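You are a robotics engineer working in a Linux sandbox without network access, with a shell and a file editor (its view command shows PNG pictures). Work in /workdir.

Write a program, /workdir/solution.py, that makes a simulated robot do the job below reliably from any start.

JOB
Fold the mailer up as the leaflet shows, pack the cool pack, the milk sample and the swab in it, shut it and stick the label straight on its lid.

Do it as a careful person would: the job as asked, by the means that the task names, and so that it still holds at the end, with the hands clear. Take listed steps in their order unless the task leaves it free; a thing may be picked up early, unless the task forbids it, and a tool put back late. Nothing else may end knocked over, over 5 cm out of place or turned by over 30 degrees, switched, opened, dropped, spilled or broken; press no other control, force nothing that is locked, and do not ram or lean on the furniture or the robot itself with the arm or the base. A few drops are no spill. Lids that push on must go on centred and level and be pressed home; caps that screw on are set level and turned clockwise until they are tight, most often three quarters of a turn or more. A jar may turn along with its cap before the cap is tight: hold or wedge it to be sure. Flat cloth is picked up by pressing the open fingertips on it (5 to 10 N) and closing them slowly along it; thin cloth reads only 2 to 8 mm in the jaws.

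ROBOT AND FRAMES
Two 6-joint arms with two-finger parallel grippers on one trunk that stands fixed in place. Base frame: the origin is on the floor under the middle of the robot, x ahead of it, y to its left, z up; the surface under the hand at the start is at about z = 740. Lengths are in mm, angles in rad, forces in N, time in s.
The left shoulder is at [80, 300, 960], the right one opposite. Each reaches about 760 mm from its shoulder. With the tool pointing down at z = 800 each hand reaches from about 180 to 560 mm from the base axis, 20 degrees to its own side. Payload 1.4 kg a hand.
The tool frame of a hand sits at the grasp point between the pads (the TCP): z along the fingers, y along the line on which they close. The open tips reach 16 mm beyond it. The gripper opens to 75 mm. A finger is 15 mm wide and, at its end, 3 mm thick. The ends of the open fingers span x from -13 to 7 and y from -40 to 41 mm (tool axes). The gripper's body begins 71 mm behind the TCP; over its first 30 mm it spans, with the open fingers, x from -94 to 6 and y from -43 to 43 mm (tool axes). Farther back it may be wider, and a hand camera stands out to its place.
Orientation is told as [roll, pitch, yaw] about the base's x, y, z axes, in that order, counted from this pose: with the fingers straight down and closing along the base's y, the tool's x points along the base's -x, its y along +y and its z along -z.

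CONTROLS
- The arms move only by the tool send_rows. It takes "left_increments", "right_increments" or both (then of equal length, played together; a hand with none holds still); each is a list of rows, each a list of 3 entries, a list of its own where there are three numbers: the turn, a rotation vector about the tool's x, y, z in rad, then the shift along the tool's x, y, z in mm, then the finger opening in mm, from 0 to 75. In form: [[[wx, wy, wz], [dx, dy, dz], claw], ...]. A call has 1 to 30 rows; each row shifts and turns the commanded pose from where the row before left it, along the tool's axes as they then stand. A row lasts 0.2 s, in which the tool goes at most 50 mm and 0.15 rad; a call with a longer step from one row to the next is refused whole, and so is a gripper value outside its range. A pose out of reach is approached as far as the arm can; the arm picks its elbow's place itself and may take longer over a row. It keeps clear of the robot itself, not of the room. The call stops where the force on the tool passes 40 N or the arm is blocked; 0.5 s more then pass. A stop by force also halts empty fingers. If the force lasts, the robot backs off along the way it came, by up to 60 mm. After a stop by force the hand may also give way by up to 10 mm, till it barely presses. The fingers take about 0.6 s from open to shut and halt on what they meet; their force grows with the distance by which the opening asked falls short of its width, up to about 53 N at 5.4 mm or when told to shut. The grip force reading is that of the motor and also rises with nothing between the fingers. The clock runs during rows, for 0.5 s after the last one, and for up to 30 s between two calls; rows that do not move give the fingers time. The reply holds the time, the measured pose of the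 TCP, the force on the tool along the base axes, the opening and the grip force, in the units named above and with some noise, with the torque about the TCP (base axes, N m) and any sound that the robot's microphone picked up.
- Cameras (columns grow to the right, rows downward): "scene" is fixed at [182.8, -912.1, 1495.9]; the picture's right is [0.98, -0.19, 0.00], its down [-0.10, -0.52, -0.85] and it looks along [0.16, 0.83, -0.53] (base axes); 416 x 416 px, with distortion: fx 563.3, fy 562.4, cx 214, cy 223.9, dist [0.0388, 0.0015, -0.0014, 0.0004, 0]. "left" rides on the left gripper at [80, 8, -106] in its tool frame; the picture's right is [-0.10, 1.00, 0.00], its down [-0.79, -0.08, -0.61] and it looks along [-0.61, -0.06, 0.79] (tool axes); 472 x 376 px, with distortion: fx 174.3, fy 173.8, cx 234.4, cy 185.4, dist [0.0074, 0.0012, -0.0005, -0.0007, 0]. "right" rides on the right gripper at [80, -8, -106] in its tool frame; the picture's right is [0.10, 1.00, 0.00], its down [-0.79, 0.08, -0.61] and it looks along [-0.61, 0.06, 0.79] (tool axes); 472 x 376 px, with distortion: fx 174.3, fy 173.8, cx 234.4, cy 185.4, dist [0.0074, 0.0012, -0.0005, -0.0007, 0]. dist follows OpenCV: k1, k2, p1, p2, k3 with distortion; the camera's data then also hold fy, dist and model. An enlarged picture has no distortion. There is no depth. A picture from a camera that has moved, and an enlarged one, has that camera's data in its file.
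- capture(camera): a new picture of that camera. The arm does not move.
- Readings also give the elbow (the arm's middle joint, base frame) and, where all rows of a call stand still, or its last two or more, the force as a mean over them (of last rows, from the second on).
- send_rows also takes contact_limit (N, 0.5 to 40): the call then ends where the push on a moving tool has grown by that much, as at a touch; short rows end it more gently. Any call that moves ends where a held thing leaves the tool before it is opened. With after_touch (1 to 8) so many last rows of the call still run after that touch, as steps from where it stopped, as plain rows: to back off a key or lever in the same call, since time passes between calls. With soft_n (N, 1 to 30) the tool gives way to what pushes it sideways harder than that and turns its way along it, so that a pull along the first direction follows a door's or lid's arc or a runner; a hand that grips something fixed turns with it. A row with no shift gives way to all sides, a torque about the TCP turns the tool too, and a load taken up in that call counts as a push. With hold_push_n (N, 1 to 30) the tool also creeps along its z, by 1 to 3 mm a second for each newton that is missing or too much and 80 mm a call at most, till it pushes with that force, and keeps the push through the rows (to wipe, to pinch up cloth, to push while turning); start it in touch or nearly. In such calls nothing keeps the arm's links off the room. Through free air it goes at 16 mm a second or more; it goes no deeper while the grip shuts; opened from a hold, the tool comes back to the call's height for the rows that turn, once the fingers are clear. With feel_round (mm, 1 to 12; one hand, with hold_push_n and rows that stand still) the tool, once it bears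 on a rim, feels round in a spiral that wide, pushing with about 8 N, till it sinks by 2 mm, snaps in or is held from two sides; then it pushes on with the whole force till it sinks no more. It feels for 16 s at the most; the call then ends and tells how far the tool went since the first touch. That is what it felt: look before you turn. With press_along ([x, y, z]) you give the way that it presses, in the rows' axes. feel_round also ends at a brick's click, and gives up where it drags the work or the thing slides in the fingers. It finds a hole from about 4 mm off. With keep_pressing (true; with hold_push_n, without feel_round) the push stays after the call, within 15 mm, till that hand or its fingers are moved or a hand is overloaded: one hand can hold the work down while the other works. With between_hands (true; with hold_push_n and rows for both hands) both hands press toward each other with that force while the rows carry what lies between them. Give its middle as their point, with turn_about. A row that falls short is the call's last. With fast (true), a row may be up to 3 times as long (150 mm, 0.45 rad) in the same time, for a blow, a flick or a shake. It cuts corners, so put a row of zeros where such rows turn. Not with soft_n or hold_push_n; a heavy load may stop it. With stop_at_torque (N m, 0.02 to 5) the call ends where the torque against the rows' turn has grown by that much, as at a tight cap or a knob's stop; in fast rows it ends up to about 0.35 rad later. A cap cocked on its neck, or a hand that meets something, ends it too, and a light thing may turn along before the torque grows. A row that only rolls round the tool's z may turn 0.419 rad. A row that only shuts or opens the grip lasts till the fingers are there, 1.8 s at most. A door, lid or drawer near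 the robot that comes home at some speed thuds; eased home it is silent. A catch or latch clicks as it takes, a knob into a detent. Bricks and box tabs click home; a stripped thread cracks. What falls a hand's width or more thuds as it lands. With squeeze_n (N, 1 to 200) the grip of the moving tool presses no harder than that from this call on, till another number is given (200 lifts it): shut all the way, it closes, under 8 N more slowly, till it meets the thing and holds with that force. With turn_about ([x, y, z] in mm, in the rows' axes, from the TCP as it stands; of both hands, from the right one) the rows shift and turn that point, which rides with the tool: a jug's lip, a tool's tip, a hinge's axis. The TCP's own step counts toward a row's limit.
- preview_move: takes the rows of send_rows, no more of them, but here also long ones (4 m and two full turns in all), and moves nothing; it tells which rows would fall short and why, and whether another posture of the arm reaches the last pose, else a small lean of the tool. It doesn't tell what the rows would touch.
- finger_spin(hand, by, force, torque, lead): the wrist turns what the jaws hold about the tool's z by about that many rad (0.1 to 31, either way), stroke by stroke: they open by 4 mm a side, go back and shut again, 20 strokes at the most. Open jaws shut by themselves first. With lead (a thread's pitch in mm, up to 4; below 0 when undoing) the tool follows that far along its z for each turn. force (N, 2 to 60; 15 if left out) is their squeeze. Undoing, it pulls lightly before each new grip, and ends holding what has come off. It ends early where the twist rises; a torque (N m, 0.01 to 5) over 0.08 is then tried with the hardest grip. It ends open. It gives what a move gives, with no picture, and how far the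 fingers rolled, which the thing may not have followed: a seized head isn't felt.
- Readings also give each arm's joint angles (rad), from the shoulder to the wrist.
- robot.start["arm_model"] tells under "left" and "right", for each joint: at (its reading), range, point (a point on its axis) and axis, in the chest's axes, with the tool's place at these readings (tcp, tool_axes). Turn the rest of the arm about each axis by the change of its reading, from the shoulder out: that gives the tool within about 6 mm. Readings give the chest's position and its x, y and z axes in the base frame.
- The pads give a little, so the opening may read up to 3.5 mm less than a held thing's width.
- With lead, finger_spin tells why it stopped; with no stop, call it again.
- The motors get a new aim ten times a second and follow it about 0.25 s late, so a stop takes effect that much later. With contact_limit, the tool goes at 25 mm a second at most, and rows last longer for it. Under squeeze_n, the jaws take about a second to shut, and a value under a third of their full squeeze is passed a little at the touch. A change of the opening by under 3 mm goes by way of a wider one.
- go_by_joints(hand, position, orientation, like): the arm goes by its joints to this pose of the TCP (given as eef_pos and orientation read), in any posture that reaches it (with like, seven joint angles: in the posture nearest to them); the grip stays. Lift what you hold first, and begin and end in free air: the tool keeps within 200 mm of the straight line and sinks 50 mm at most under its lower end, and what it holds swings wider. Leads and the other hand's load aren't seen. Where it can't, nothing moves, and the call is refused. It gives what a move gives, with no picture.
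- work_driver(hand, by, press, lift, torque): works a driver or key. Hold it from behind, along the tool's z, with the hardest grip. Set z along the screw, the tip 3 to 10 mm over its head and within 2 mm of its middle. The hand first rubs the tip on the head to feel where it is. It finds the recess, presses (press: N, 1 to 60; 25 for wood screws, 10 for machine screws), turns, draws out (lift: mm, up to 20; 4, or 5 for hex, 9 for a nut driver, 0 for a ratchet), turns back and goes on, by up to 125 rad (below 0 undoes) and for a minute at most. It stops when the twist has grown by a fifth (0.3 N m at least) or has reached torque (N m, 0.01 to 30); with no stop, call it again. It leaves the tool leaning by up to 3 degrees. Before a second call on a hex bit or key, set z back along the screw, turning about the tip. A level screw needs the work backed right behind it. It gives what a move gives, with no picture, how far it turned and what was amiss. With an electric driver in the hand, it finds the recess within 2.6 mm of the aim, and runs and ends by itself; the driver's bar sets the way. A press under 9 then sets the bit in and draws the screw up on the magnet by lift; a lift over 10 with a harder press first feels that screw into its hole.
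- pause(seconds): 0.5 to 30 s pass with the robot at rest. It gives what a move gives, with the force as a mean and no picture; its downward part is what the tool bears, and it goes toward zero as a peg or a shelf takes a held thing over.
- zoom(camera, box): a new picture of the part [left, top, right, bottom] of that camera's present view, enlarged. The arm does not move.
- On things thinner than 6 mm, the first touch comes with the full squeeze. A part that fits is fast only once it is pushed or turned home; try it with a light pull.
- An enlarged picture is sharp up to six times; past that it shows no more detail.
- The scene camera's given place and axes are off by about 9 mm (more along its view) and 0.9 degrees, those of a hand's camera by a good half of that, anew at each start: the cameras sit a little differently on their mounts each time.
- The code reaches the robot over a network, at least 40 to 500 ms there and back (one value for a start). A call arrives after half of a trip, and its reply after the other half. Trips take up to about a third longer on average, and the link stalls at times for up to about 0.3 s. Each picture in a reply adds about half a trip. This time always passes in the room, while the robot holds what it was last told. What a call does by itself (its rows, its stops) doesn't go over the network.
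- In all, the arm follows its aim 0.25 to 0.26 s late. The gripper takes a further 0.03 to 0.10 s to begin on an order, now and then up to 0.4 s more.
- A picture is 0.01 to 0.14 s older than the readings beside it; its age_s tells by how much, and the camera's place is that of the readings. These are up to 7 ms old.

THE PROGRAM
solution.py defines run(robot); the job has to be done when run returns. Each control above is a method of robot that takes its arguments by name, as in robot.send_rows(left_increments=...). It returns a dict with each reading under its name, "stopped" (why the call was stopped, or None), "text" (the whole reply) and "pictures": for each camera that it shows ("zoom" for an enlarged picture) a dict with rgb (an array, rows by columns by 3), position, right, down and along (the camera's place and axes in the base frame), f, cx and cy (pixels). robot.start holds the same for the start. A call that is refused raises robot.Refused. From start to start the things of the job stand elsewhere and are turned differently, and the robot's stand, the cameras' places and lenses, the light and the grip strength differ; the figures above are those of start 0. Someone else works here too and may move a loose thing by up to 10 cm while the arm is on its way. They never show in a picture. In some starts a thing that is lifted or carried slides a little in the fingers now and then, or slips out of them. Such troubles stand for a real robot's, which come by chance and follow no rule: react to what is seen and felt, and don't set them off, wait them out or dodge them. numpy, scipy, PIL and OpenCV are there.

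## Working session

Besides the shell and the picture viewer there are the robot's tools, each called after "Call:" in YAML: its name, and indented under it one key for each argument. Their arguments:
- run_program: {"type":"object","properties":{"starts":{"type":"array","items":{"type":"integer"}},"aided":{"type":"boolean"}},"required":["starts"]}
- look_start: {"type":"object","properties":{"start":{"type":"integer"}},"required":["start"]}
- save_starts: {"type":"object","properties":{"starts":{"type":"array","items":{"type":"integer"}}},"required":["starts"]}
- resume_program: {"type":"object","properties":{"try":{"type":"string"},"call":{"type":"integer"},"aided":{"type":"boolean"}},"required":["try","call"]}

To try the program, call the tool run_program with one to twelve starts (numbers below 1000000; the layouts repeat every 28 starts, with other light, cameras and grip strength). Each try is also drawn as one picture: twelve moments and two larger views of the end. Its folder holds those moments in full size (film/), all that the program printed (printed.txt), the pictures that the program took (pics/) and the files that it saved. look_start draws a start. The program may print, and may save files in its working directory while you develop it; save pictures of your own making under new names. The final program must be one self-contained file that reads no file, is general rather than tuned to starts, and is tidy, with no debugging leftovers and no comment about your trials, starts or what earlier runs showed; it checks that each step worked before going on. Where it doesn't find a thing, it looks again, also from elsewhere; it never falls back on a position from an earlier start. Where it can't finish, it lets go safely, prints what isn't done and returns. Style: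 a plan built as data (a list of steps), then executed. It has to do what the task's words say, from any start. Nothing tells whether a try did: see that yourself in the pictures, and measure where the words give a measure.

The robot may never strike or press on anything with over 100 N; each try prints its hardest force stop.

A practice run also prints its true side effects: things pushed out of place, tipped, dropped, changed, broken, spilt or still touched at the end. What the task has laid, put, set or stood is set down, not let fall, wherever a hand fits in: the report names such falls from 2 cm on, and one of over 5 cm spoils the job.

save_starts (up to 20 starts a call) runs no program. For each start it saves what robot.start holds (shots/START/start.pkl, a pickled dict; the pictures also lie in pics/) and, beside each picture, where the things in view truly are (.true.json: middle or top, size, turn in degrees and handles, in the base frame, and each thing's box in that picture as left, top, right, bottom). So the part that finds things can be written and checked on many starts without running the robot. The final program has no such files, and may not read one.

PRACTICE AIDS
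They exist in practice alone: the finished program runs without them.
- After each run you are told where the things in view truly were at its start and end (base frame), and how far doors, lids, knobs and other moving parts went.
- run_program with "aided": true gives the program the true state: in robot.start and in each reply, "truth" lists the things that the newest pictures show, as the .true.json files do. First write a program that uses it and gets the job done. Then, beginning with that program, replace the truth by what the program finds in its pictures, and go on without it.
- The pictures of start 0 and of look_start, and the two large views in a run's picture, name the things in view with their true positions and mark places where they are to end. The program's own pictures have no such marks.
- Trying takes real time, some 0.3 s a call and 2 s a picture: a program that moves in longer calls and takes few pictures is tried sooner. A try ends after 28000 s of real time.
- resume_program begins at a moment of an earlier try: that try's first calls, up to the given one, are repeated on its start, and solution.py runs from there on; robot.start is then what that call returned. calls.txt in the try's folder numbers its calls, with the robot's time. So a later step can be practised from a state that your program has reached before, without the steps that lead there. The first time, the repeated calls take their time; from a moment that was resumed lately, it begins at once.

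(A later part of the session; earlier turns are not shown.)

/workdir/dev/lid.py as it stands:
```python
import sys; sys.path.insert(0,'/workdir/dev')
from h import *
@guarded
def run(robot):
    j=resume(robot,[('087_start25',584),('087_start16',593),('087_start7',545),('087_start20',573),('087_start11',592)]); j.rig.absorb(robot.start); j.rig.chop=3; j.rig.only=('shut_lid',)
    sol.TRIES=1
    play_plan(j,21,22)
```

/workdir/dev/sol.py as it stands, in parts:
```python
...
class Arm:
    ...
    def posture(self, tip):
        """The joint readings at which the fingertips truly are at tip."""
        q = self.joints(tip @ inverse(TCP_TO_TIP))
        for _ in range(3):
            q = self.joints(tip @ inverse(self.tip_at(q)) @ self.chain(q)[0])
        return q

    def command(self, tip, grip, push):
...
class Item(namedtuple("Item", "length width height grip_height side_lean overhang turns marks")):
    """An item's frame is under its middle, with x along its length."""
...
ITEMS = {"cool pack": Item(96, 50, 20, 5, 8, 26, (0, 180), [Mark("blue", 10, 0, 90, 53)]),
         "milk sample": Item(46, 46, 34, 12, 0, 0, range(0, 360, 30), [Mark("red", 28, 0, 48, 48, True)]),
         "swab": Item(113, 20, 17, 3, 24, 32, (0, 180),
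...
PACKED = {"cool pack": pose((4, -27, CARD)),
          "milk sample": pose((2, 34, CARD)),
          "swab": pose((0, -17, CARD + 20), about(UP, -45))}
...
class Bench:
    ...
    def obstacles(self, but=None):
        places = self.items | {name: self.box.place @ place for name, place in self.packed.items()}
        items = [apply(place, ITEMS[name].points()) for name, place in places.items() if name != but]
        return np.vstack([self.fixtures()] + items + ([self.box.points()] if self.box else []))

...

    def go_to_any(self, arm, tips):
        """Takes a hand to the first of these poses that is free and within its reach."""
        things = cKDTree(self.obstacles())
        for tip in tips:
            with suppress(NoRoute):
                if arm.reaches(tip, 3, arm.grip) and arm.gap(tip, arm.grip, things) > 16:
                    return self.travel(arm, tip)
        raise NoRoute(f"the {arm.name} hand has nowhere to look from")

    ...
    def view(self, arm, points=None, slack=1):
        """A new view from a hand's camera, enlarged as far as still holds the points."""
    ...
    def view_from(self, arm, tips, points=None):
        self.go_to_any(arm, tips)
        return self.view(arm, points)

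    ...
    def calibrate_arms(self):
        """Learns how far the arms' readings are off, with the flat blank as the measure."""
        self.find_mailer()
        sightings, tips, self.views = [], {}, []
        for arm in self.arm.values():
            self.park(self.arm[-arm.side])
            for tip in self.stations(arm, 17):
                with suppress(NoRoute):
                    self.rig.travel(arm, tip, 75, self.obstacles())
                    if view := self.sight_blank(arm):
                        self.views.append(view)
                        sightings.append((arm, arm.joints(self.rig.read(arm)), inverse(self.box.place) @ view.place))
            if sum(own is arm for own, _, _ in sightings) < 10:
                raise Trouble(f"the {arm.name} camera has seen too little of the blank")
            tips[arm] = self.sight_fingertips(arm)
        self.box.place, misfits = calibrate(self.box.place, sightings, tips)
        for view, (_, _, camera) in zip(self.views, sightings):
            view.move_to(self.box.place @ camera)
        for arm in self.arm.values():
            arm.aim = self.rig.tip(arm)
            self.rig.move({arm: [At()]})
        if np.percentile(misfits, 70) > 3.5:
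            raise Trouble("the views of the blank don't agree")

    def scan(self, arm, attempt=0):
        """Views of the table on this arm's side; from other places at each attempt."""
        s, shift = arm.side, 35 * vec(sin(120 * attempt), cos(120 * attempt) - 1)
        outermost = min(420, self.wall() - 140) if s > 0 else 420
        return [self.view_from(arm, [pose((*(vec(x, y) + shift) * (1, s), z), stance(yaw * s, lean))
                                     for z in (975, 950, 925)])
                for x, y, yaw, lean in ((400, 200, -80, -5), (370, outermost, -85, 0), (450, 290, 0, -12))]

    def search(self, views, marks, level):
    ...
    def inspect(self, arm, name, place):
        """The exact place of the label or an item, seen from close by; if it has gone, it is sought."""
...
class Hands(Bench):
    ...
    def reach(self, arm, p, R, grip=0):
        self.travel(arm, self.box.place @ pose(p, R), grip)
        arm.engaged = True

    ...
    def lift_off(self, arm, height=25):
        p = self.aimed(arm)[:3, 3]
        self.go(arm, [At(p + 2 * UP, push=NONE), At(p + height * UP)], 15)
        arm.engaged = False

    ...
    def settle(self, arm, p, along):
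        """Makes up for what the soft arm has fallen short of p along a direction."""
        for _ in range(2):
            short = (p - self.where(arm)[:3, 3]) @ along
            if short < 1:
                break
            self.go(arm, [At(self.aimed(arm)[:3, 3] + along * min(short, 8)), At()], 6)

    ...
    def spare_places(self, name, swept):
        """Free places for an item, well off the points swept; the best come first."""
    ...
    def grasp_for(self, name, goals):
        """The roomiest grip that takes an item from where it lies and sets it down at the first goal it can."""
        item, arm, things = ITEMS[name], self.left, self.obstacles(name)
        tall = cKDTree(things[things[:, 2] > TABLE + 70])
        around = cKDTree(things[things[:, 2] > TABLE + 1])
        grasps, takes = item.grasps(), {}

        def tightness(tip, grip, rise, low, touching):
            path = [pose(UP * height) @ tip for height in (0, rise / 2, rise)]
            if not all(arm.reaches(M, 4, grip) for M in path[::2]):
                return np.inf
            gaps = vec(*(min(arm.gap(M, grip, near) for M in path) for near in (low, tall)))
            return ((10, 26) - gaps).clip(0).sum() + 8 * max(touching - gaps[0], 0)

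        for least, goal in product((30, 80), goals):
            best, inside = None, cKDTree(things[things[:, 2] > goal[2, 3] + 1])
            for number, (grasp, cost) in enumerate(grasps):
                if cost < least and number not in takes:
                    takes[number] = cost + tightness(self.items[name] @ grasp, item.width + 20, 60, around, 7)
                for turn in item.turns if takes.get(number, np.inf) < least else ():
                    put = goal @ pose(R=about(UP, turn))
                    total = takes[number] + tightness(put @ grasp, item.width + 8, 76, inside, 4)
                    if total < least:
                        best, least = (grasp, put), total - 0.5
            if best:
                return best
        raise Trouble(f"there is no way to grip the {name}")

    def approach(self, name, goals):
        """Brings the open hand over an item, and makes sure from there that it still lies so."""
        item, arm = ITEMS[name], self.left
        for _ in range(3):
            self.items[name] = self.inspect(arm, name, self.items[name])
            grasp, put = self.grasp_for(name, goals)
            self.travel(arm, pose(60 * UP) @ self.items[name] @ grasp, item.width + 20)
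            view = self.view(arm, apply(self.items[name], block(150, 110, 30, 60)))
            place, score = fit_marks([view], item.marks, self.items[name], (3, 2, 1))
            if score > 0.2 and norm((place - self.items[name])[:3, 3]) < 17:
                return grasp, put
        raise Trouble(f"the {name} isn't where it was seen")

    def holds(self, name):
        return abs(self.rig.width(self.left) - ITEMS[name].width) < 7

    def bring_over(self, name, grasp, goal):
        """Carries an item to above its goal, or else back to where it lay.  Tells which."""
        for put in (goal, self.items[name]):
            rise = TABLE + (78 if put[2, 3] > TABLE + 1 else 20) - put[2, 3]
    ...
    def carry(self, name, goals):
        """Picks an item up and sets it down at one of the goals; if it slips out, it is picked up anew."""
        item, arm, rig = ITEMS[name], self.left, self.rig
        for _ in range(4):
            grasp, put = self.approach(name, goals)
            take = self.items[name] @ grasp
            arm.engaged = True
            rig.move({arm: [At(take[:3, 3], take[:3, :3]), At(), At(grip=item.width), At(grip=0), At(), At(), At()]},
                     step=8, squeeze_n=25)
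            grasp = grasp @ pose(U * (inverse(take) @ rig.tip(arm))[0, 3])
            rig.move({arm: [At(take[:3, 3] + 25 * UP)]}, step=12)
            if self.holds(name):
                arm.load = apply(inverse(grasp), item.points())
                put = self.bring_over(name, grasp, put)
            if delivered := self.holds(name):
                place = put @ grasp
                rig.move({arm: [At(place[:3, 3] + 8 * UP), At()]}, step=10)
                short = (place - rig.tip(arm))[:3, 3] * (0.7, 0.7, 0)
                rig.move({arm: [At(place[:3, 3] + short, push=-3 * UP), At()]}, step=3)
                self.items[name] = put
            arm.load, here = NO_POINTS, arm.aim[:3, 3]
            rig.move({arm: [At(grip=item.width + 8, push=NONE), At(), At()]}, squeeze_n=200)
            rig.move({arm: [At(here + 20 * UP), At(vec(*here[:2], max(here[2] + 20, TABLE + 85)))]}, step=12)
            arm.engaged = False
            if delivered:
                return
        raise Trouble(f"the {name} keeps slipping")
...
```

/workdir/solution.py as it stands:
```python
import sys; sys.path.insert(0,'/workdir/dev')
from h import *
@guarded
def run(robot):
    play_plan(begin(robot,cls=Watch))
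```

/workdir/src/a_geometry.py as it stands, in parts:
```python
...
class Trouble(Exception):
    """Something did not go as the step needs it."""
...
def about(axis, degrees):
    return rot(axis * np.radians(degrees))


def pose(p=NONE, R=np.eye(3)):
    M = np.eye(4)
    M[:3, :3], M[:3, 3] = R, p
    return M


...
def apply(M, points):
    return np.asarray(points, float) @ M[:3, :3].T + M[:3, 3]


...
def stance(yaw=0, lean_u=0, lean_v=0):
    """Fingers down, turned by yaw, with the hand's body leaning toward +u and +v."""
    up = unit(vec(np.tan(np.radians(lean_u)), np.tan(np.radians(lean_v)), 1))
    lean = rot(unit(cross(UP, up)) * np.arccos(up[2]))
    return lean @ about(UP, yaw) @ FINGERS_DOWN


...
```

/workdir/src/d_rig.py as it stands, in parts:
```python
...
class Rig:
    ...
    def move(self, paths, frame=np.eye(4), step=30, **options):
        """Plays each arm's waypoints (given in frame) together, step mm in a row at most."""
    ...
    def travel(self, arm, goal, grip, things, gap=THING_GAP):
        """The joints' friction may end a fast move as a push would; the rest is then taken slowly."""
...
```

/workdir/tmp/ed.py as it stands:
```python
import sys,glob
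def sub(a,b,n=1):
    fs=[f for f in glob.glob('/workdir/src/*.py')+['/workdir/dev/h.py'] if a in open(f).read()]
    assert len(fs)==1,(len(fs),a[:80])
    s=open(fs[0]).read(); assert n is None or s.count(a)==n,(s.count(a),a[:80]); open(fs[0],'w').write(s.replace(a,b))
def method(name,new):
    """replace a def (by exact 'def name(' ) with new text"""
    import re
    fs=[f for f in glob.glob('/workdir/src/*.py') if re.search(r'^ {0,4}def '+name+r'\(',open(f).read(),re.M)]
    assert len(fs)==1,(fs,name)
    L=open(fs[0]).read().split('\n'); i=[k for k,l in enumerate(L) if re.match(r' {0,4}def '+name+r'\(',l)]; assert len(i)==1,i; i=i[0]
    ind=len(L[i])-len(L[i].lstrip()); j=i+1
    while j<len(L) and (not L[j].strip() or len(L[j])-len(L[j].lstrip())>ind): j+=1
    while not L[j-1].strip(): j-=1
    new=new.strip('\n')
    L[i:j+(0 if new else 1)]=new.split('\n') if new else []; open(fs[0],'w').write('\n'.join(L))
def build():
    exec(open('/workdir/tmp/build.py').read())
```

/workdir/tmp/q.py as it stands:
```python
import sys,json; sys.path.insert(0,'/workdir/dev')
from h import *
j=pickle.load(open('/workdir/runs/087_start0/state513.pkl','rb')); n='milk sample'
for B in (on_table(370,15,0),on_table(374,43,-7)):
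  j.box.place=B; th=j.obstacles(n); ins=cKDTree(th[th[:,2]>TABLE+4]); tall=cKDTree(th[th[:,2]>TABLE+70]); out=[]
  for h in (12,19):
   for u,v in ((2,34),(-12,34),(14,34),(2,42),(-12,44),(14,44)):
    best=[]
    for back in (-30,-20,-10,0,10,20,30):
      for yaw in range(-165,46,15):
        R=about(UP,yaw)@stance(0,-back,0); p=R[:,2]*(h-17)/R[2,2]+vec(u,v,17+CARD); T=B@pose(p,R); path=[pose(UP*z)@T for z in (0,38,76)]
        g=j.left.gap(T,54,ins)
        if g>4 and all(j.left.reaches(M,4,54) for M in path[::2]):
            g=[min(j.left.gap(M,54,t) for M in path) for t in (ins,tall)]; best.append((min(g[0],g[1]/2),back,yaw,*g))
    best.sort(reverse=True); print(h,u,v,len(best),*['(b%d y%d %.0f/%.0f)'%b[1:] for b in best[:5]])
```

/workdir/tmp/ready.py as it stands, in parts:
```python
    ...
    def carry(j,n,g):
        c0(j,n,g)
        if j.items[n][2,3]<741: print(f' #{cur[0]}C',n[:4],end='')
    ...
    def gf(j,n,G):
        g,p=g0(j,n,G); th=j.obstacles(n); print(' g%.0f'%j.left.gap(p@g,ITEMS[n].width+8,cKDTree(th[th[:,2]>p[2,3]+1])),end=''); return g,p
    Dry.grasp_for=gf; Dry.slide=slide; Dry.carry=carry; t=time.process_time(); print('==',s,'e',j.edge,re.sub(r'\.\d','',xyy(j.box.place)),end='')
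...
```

```bash
cd /workdir; sed -i 's/for h in (12,19)/for h in (20,)/; s/((2,34),(-12,34),(14,34),(2,42),(-12,44),(14,44))/((2,34),(-8,34),(10,34),(2,39),(-8,39),(10,39))/; s/for back in (-30,-20,-10,0,10,20,30)/for back in (-10,0,10,20,30,40)/; s/p=R\[:,2\]\*(h-17)\/R\[2,2\]+vec(u,v,17+CARD)/p=R[:,2]*(h-27)\/R[2,2]+vec(u,v,27+CARD)/' tmp/q.py; python tmp/q.py
```

```text
20 2 34 5 (b0 y-120 8/10) (b40 y45 5/11) (b40 y-75 5/12) (b-10 y-105 4/14) (b-10 y-120 4/22)
20 -8 34 6 (b0 y-105 7/14) (b30 y-75 5/13) (b30 y45 5/8) (b10 y-120 6/6) (b20 y-75 5/5)
20 10 34 2 (b-10 y-120 6/14) (b-10 y-105 5/5)
20 2 39 6 (b40 y30 5/16) (b40 y45 6/11) (b-10 y-105 5/12) (b0 y-120 10/10) (b40 y15 4/25)
20 -8 39 9 (b0 y-105 7/13) (b30 y-75 6/13) (b30 y30 5/10) (b30 y15 5/17) (b30 y45 5/8)
20 10 39 3 (b-10 y-120 5/14) (b40 y15 4/17) (b40 y30 5/8)
20 2 34 5 (b40 y45 5/11) (b-10 y-120 4/22) (b0 y-120 6/6) (b-10 y-105 4/5) (b40 y-75 5/5)
20 -8 34 3 (b30 y45 5/8) (b0 y-105 6/6) (b30 y-75 5/5)
20 10 34 1 (b-10 y-120 6/14)
20 2 39 6 (b40 y30 5/16) (b40 y45 6/11) (b40 y15 4/25) (b30 y15 4/7) (b0 y-120 6/6)
20 -8 39 5 (b30 y30 5/10) (b30 y15 5/17) (b30 y45 5/8) (b0 y-105 5/5) (b30 y-75 5/5)
20 10 39 3 (b-10 y-120 5/14) (b40 y15 4/17) (b40 y30 5/8)
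```

```bash
cd /workdir; cat > tmp/e.py <<'E'
from ed import *
sub("Item(46, 46, 34, 12, 0, 0, ","Item(46, 46, 34, 19, 0, 0, ")
sub('pose((2, 34, CARD))','pose((-2, 38, CARD))')
sub('''        for _ in range(2):
            goal = self.box.place @ PACKED[name]
            self.carry(name, [goal] + self.spare_places(name, self.box.points()))
''','''        for spares in (self.spare_places(name, self.box.points()), []):
            goal = self.box.place @ PACKED[name]
            self.carry(name, [goal] + spares)
''')
sub('''            if best:
                return best
        raise Trouble(f"there is no way to grip the {name}")
''','''            if best:
                return best
        if min(takes.values()) < np.inf:
            raise Trouble(f"there is no way to grip the {name}")

    def draw_near(self, name):
        """Drags an item that lies out of reach for a grip toward the arm, under the fingertips."""
        item, arm, place, things = ITEMS[name], self.left, self.items[name], self.obstacles(name)
        things, points = cKDTree(things[:, :2]), apply(place, item.points())
        bearing = np.degrees(np.arctan2(place[1, 3] - 300, place[0, 3] - 60))

        def room(way):
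            return min(things.query((points + way * share)[:, :2])[0].min() for share in (0.3, 0.6, 1))

        way = max((about(UP, bearing + turn) @ (-70 * U) for turn in (0, -20, 20, -40, 40, -60, 60)),
                  key=lambda way: min(room(way), 15))
        top = place[:3, 3] + item.height * UP
        self.go_to_any(arm, [pose(top + 20 * UP, about(UP, bearing) @ stance(0, lean)) for lean in (-20, -30, -40)], 0)
        arm.engaged = True
        self.rig.move({arm: [At(top), At(top - UP, push=-4 * UP), At(top + way - UP), At(push=NONE)]}, step=6)
        self.lift_off(arm)
        self.items[name] = pose(way) @ place
''')
sub('''sets it down at the first goal it can."""''','''sets it down at the first goal it can.

        There is none if the item is out of reach.
        """''')
sub('''        for _ in range(3):
            self.items[name] = self.inspect(arm, name, self.items[name])
            grasp, put = self.grasp_for(name, goals)
''','''        for _ in range(4):
            self.items[name] = self.inspect(arm, name, self.items[name])
            if not (found := self.grasp_for(name, goals)):
                self.draw_near(name)
                continue
            grasp, put = found
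''')
sub('''    def go_to_any(self, arm, tips):''','''    def go_to_any(self, arm, tips, grip=None):''')
sub("return self.travel(arm, tip)","return self.travel(arm, tip, grip)")
sub('has nowhere to look from','has nowhere to go')
sub('''        return [self.view_from(arm, [pose((*(vec(x, y) + shift) * (1, s), z), stance(yaw * s, lean))
                                     for z in (975, 950, 925)])
                for x, y, yaw, lean in ((400, 200, -80, -5), (370, outermost, -85, 0), (450, 290, 0, -12))]
''','''        views = []
        for x, y, yaw, lean in ((400, 200, -80, -5), (370, outermost, -85, 0), (450, 290, 0, -12)):
            with suppress(NoRoute):
                views.append(self.view_from(arm, [pose((*(vec(x, y) + shift) * (1, s), z), stance(yaw * s, lean))
                                                  for z in (975, 950, 925)]))
        return views or [self.view(arm)]
''')
build()
E
cd tmp; python e.py; sed -i "s/g,p=g0(j,n,G); th/f=g0(j,n,G)\n        if not f: print(' DRAW',end=''); return f\n        g,p=f; th/" ready.py; (python ready.py 3 4 0 17 1 5 6 7 8 9 10 11 12 > r1.txt 2>&1 &) ; cd ..; cp dev/lid.py solution.py
```

```text
(no output)
```

Call:
resume_program:
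  try: "087_start25"
  call: 584
  aided: true

```text
start 25: the program ran to its end; ended at 1199 s after 36 calls; force stops 1, the hardest at 40 N; side effects: none; picture: runs/088_start25/film.png
truly, at the start (base frame, mm): mailer middle [430.0, 83.0, 741.0], turned -113.0 degrees; cool pack middle [614.0, 325.0, 750.0], turned 0.0 degrees; mailer inside top [434.0, 81.0, 743.0], turned -113.0 degrees; milk sample middle [425.0, 420.0, 757.0], turned -167.0 degrees; swab middle [504.0, 513.0, 748.0], turned 65.0 degrees; label middle [509.0, -223.0, 815.0], turned -116.0 degrees; black lead middle [388.0, -430.0, 743.0]; mailer left front ear middle [393.0, 222.0, 741.0], turned to -0.0 degrees (shut 90.0, open 0.0); red lead middle [388.0, -540.0, 743.0]; black plug middle [507.0, -396.0, 746.0], turned -90.0 degrees; mailer left inner wall middle [503.0, 257.0, 741.0], turned to 0.0 degrees (shut 90.0, open 0.0); mailer left wall top middle [490.0, 226.0, 741.0], turned to 0.0 degrees (shut 90.0, open 0.0); mailer left outer wall middle [477.0, 195.0, 741.0], turned to -0.0 degrees (shut 90.0, open 0.0); black plug middle [507.0, -464.0, 746.0], turned -90.0 degrees; mailer front wall middle [348.0, 117.0, 741.0], turned to 0.0 degrees (shut 90.0, open 0.0); red plug middle [507.0, -506.0, 746.0], turned -90.0 degrees
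truly, at the end (base frame, mm): mailer middle [358.0, 31.0, 741.0], turned -106.0 degrees; cool pack middle [349.0, 4.0, 753.0], turned -14.0 degrees; mailer inside top [362.0, 30.0, 743.0], turned -106.0 degrees; milk sample middle [365.0, 67.0, 760.0], turned -6.0 degrees; swab middle [349.0, 16.0, 771.0], turned -54.0 degrees; label middle [509.0, -223.0, 815.0], turned -116.0 degrees; mailer left lid wing middle [377.0, 107.0, 818.0], turned to 92.2 degrees (shut 90.0, open 0.0); mailer left wall top middle [382.0, 116.0, 802.0], turned to 91.2 degrees (shut 90.0, open 0.0); black lead middle [388.0, -430.0, 743.0]; mailer left front ear middle [348.0, 125.0, 773.0], turned to 89.5 degrees (shut 90.0, open 0.0); mailer left outer wall middle [382.0, 119.0, 772.0], turned to 89.5 degrees (shut 90.0, open 0.0); mailer tuck flap middle [299.0, 47.0, 864.0], turned to 47.7 degrees (shut 90.0, open 0.0); mailer left inner wall middle [381.0, 112.0, 772.0], turned to 88.1 degrees (shut 90.0, open 0.0); mailer right lid wing middle [335.0, -44.0, 818.0], turned to 92.3 degrees (shut 90.0, open 0.0); mailer right wall top middle [334.0, -53.0, 802.0], turned to 92.5 degrees (shut 90.0, open 0.0); label feeder middle [543.0, -239.0, 777.0], turned -116.0 degrees
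truly, parts that move: mailer left front ear turns from 90 (shut) to 0 (open) degrees: -0 at the start, -27.9 to 148 on the way, 89.5 at the end; mailer left inner wall turns from 90 (shut) to 0 (open) degrees: 0 at the start, -0.8 to 100.2 on the way, 88.1 at the end; mailer left wall top turns from 90 (shut) to 0 (open) degrees: 0 at the start, -0.8 to 93.5 on the way, 91.2 at the end; mailer left outer wall turns from 90 (shut) to 0 (open) degrees: -0 at the start, -0 to 90.6 on the way, 89.5 at the end; mailer front wall turns from 90 (shut) to 0 (open) degrees: 0 at the start, 0 to 146.9 on the way, 85.7 at the end; mailer right inner wall turns from 90 (shut) to 0 (open) degrees: 0 at the start, -0.8 to 100.7 on the way, 86.8 at the end; mailer right front ear turns from 90 (shut) to 0 (open) degrees: -0 at the start, -27.9 to 152.7 on the way, 89.5 at the end; mailer back wall turns from 90 (shut) to 0 (open) degrees: -0 at the start, -0 to 91.3 on the way, 90.4 at the end
```

```bash
cd /workdir; cut -c1-140 runs/088*/log.txt; cat tmp/r1.txt
```

```text
## from ('087_start25', 584)
===== 584 before 21 t=1132 cpu=1
## 21 shut the lid @ 584
587 press r[-40 -85 60]e[2 -1 -1]d30 | 
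588 shut_lid r[-39 -85 61]e[3 -1 -0]d31 | 
591 shut_lid l[63 -52 163]e[8 0 2]g16.8 | lid=13
592 shut_lid l[30 -52 167]e[11 -0 3]g36.2 | back=91 lid=25
593 shut_lid l[-0 -52 154]e[7 0 2]g54.1 | lid=43
594 shut_lid l[-9 -52 146]e[5 0 2]g59.4 | lid=48
595 shut_lid r[-41 -125 84]e[1 -0 -1] | 
598 back_up r[71 -51 45]e[0 1 0] | 
599 shut_lid l[-18 -52 129]e[1 0 2]g55.3 r[68 -52 44]e[-2 -0 0] | M(2,-1,1) lid=56
600 shut_lid l[-24 -52 112]e[-5 -0 -0]d14g49.5 r[70 -52 43]e[-0 -0 -1] | M(3,-1,1) lid=65 tuck=52
601 shut_lid l[-25 -52 104]e[-10 -0 -3]d21g44.5 r[72 -52 44]e[3 0 -0] | M(8,-1,1) lid=71
602 shut_lid l[-31 -53 89]e[-10 -1 -5]d20g44.4 r[72 -52 44]e[3 0 -0] | M(8,-1,1) lid=80
603 shut_lid l[-33 -52 81]e[-7 -0 -1]g44.2 r[74 -52 44]e[4 0 -0] | M(9,-2,1) lid=84 tuck=46
604 shut_lid l[-44 -50 86]e[-1 2 -0]g66.3 r[72 -52 43]e[1 -0 -1] | M(6,-2,-1) lid=74 tuck=44
605 shut_lid l[-48 -49 72]e[-1 3 -0]g66.3 r[72 -52 43]e[1 -0 -1] | M(6,-2,-1) lid=80 tuck=47
606 shut_lid l[-49 -48 61]e[-0 4 3]g66.2 r[72 -52 43]e[1 -0 -1] | M(6,-2,-1) lid=86 tuck=28
607 shut_lid l[-49 -46 58]e[-1 6 5]d19g66.1 r[72 -52 43]e[1 -0 -1] | M(6,-2,-1) 
609 back_off r[91 -52 46]e[-0 -0 1] | M(6,-2,-1) 
610 lift_off l[-48 -52 106]e[1 -0 3]g66.2 | M(7,-3,-1) lid=65 tuck=42
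612 travel l[0 186 151]e[0 1 1]g66.2 | M(22,12,-9) lid=54
## 616 look (-0.7,-1.4,-0.1) drift25 lid=54 tuck=42 | err lid+4 tuck+9 lfe-9 lbe+12 rbe-4 
## TROUBLE 616 sol.Trouble: the lid stands at only 58 degrees @ check:1733 < shut_lid:2043 < perform:2101
## GAVE UP
===== 616 end t=1194 cpu=4
618 travel l[-109 254 211]e[1 -1 1]g66.2 | tuck=48
## END cpu5 floor=0 front=86 back=90 lid=54 tuck=48 lfe=90 lbe=90 lw=92 lo=90 lt=91 li=88 rfe=90 rbe=90 rw=92 ro=90 rt=92 ri=87 cool(-1.2,-2
== 3 e 250 (378,-65,7) DRAW g40 #2C cool g40 #2C swab #2S(390,15,0) #13M(390,15,0) #14M(390,15,0) g9 g4 g7 #22S(380,0,20) #22M(380,0,20) cpu 69
== 4 e 150 (254,9,8) g40 #2C cool g38 #2C milk g35 #2C swab #2S(370,135,20) #7S(320,15,0) #13M(370,90,0) #14M(370,90,0) g40 #15C cool g2 g4 g7 cpu 58
== 0 e 200 (293,23,-7) #2S(370,15,0) g40 #9C cool #9S(370,75,0) #12S(330,15,0) #13M(350,30,0) #14M(350,30,0) g9 g4 g7 cpu 62
== 17 e 200 (337,-146,-9) g40 #2C cool g32 #2C swab #2S(370,15,0) #13M(370,15,0) #14M(370,15,0) g9 g4 g7 cpu 51
== 1 e 150 (327,-89,-4) g38 #2C cool g38 #2C milk g29 #2C swab #2S(370,135,20) #7S(320,15,0) #13M(370,15,0) #14M(370,15,0) g9 g4 g40 #17C swab g6 cpu 53
== 5 e 150 (282,-74,-14) g40 #2C cool g38 #2C milk g40 #2C swab #2S(370,135,20) #7S(320,15,0) #13M(370,15,0) #14M(370,15,0) g9 g4 g40 #17C swab g6 cpu 58
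== 6 e 250 (361,-111,-5) g40 #2C cool g40 #2C milk g31 #2C swab #2S(390,15,0) #13M(390,15,0) #14M(390,15,0) g9 g4 g7 #22S(380,0,20) #22M(380,0,20) cpu 64
== 7 e 200 (391,-42,7) #2S(370,15,0) #13M(370,15,0) #14M(370,15,0) g40 #15C cool g13 g4 g7 #22S(380,0,20) #22M(380,0,20) cpu 59
== 8 e 250 (426,-50,16) #13S(370,15,0) #13M(370,45,0) #14M(370,45,0) g9 g4 g5 cpu 64
== 9 e 300 (464,15,-32) g40 #2C milk g40 #2C swab #2S(440,15,0) #13S(380,15,0) #13M(380,15,0) #14M(380,15,0) g9 g4 g7 cpu 71
== 10 e 200 (320,-18,-14) g40 #2C cool g40 #2C milk #2S(370,15,0) #13M(370,15,0) #14M(370,15,0) g9 g4 g7 cpu 62
== 11 e 200 (355,-66,-23) g40 #2C cool g31 #2C swab #2S(370,15,0) #13M(370,30,0) #14M(370,30,0) g9 g4 g7 cpu 56
== 12 e 200 (355,21,17) g40 #2C milk g31 #2C swab #12S(370,45,0) #13M(370,90,0) #14M(370,90,0) g9 g4 g7 cpu 55
```

```bash
cd /workdir; ls; wc -l src/*; cat src/i_plan*; cat dev/lid.py | tail -40
```

```text
dev
pics
runs
shots
solution.py
src
src_old
start0
tmp
   153 src/a_geometry.py
   188 src/b_arm.py
   167 src/c_mailer.py
    50 src/c_things.py
   213 src/d_rig.py
   335 src/e_vision.py
   233 src/f_bench.py
   385 src/g_hands.py
   381 src/h_job.py
    55 src/i_plan.py
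  2160 total
# ---------------------------------------------------------------- the plan

Step = namedtuple("Step", "words action arguments needs", defaults=[(), ()])
TRIES = 4
ROUNDS = 3
SIDES = {1: "left", -1: "right"}

FRONT_POSES = (together((-1, (-99, -50, 44), stance(90, -4, -3), 72), (1, (25, 5, 2), stance(-25, 10, 30), 0))
               + poses((-1, (-128, -50, 20), stance(90, 0, -3), 0)))
UPRIGHT_POSES = poses((-1, (-85, -55, 47), stance(90, -11, -10), 0), (1, (38, 38, 16), stance(-50, 8, 26), 0))
FRONT_EAR_POSES = {s: poses((s, (-101, 111 * s, 40), stance(55 * s, 0, 12 * s), 0),
                            (-s, (30, -70 * s, 16), stance(20 * s, 0, -25 * s), 0)) for s in SIDES}
BACK_EAR_POSES = {s: poses((s, (85, 154 * s, 14), stance(0, -5, 4 * s), 0),
                           (-s, (80, -15 * s, 16), stance(0, -10, -12 * s), 0)) for s in SIDES}
STRIP_POSES = {s: poses((s, (0, 201 * s, 14), stance(0, 0, 8 * s), 56),
                        (-s, (0, -20 * s, 16), stance(0, 0, -10 * s), 0)) for s in SIDES}
BACK_POSES = poses((-1, (93, -88, 70), stance(0, -3), 36), (-1, (85, -88, 60), stance(0, -25), 0),
                   (1, (85, 88, 90), stance(0, 3), 36))
ROLL_POSES = {s: poses((s, (-8, 85 * s, 20), stance(0, -32), 34),
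                       (s, (-8, 87 * s, 60), about(U, -45 * s) @ stance(0, -32), 18),
                       (s, (-8, 230 * s, 10), about(U, -25 * s) @ stance(0, -5), 0)) for s in SIDES}
LID_POSES = poses((-1, (87, -8, 45), stance(0, 22, -58), 0), (-1, (-42, -84, 77), stance(0, 0, -50), 0),
                  (1, (94, LID_LINE, 211), stance(-90, -10, 25), 64),
                  (1, (-54, LID_LINE, 63), stance(-90, -10, 25), 66), (1, (68, 66, 248), stance(-90, 3, 45), 40),
                  *[(s, (92, 120 * s, 131), stance(-90 * s, 15, 45 * s), 0) for s in SIDES])
BOX_POSES = poses((1, (23, 94, 37), stance(-10, -42, 9), 0)) + ROLL_POSES[-1] + ROLL_POSES[1] + LID_POSES

PLAN = [
    Step("measure the arms against the blank", Job.calibrate_arms),
    Step("find the things on the table", Job.survey_table),
    Step("lift the front wall off the table", Job.lift_front, (), FRONT_POSES),
    Step("fold the front wall up", Job.fold_front, (), FRONT_POSES),
    *[Step(f"fold the {SIDES[s]} front ear in", Job.fold_front_ear, (s,), FRONT_EAR_POSES[s]) for s in SIDES],
    Step("stand the front wall upright", Job.right_front, (), UPRIGHT_POSES),
    *[Step(f"{verb} the {SIDES[s]} back ear", action, (s,), BACK_EAR_POSES[s])
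      for s in SIDES for verb, action in (("lift", Job.lift_back_ear), ("fold", Job.fold_back_ear))],
    *[Step(f"lift the {SIDES[s]} side off the table", Job.lift_side, (s,), STRIP_POSES[s]) for s in SIDES],
    Step("raise the back wall and roll the right side over its ears", Job.close_side, (-1,)),
    Step("roll the left side over its ears", Job.close_side, (1,)),
    *[Step(f"pack the {name}", Job.pack, (name,)) for name in ITEMS],
    *[Step(f"fold the lid's {SIDES[s]} wing", Job.fold_wing, (s,), LID_POSES) for s in SIDES],
    Step("fold the tuck flap", Job.fold_tuck, (), LID_POSES),
    Step("shut the lid", Job.shut_lid, (), LID_POSES),
    Step("stick the label on the lid", Job.stick_label),
    Step("make sure that the label lies straight", Job.check_label),
]


def run(robot):
    job = Job(robot)
    for number, step in enumerate(PLAN):
        if not job.perform(step):
            print("Not done: " + "; ".join(step.words for step in PLAN[number:]) + ".")
            break
    job.stand_back()
import sys; sys.path.insert(0,'/workdir/dev')
from h import *
@guarded
def run(robot):
    j=resume(robot,[('087_start25',584),('087_start16',593),('087_start7',545),('087_start20',573),('087_start11',592)]); j.rig.absorb(robot.start); j.rig.chop=3; j.rig.only=('shut_lid',)
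    sol.TRIES=1
    play_plan(j,21,22)
```

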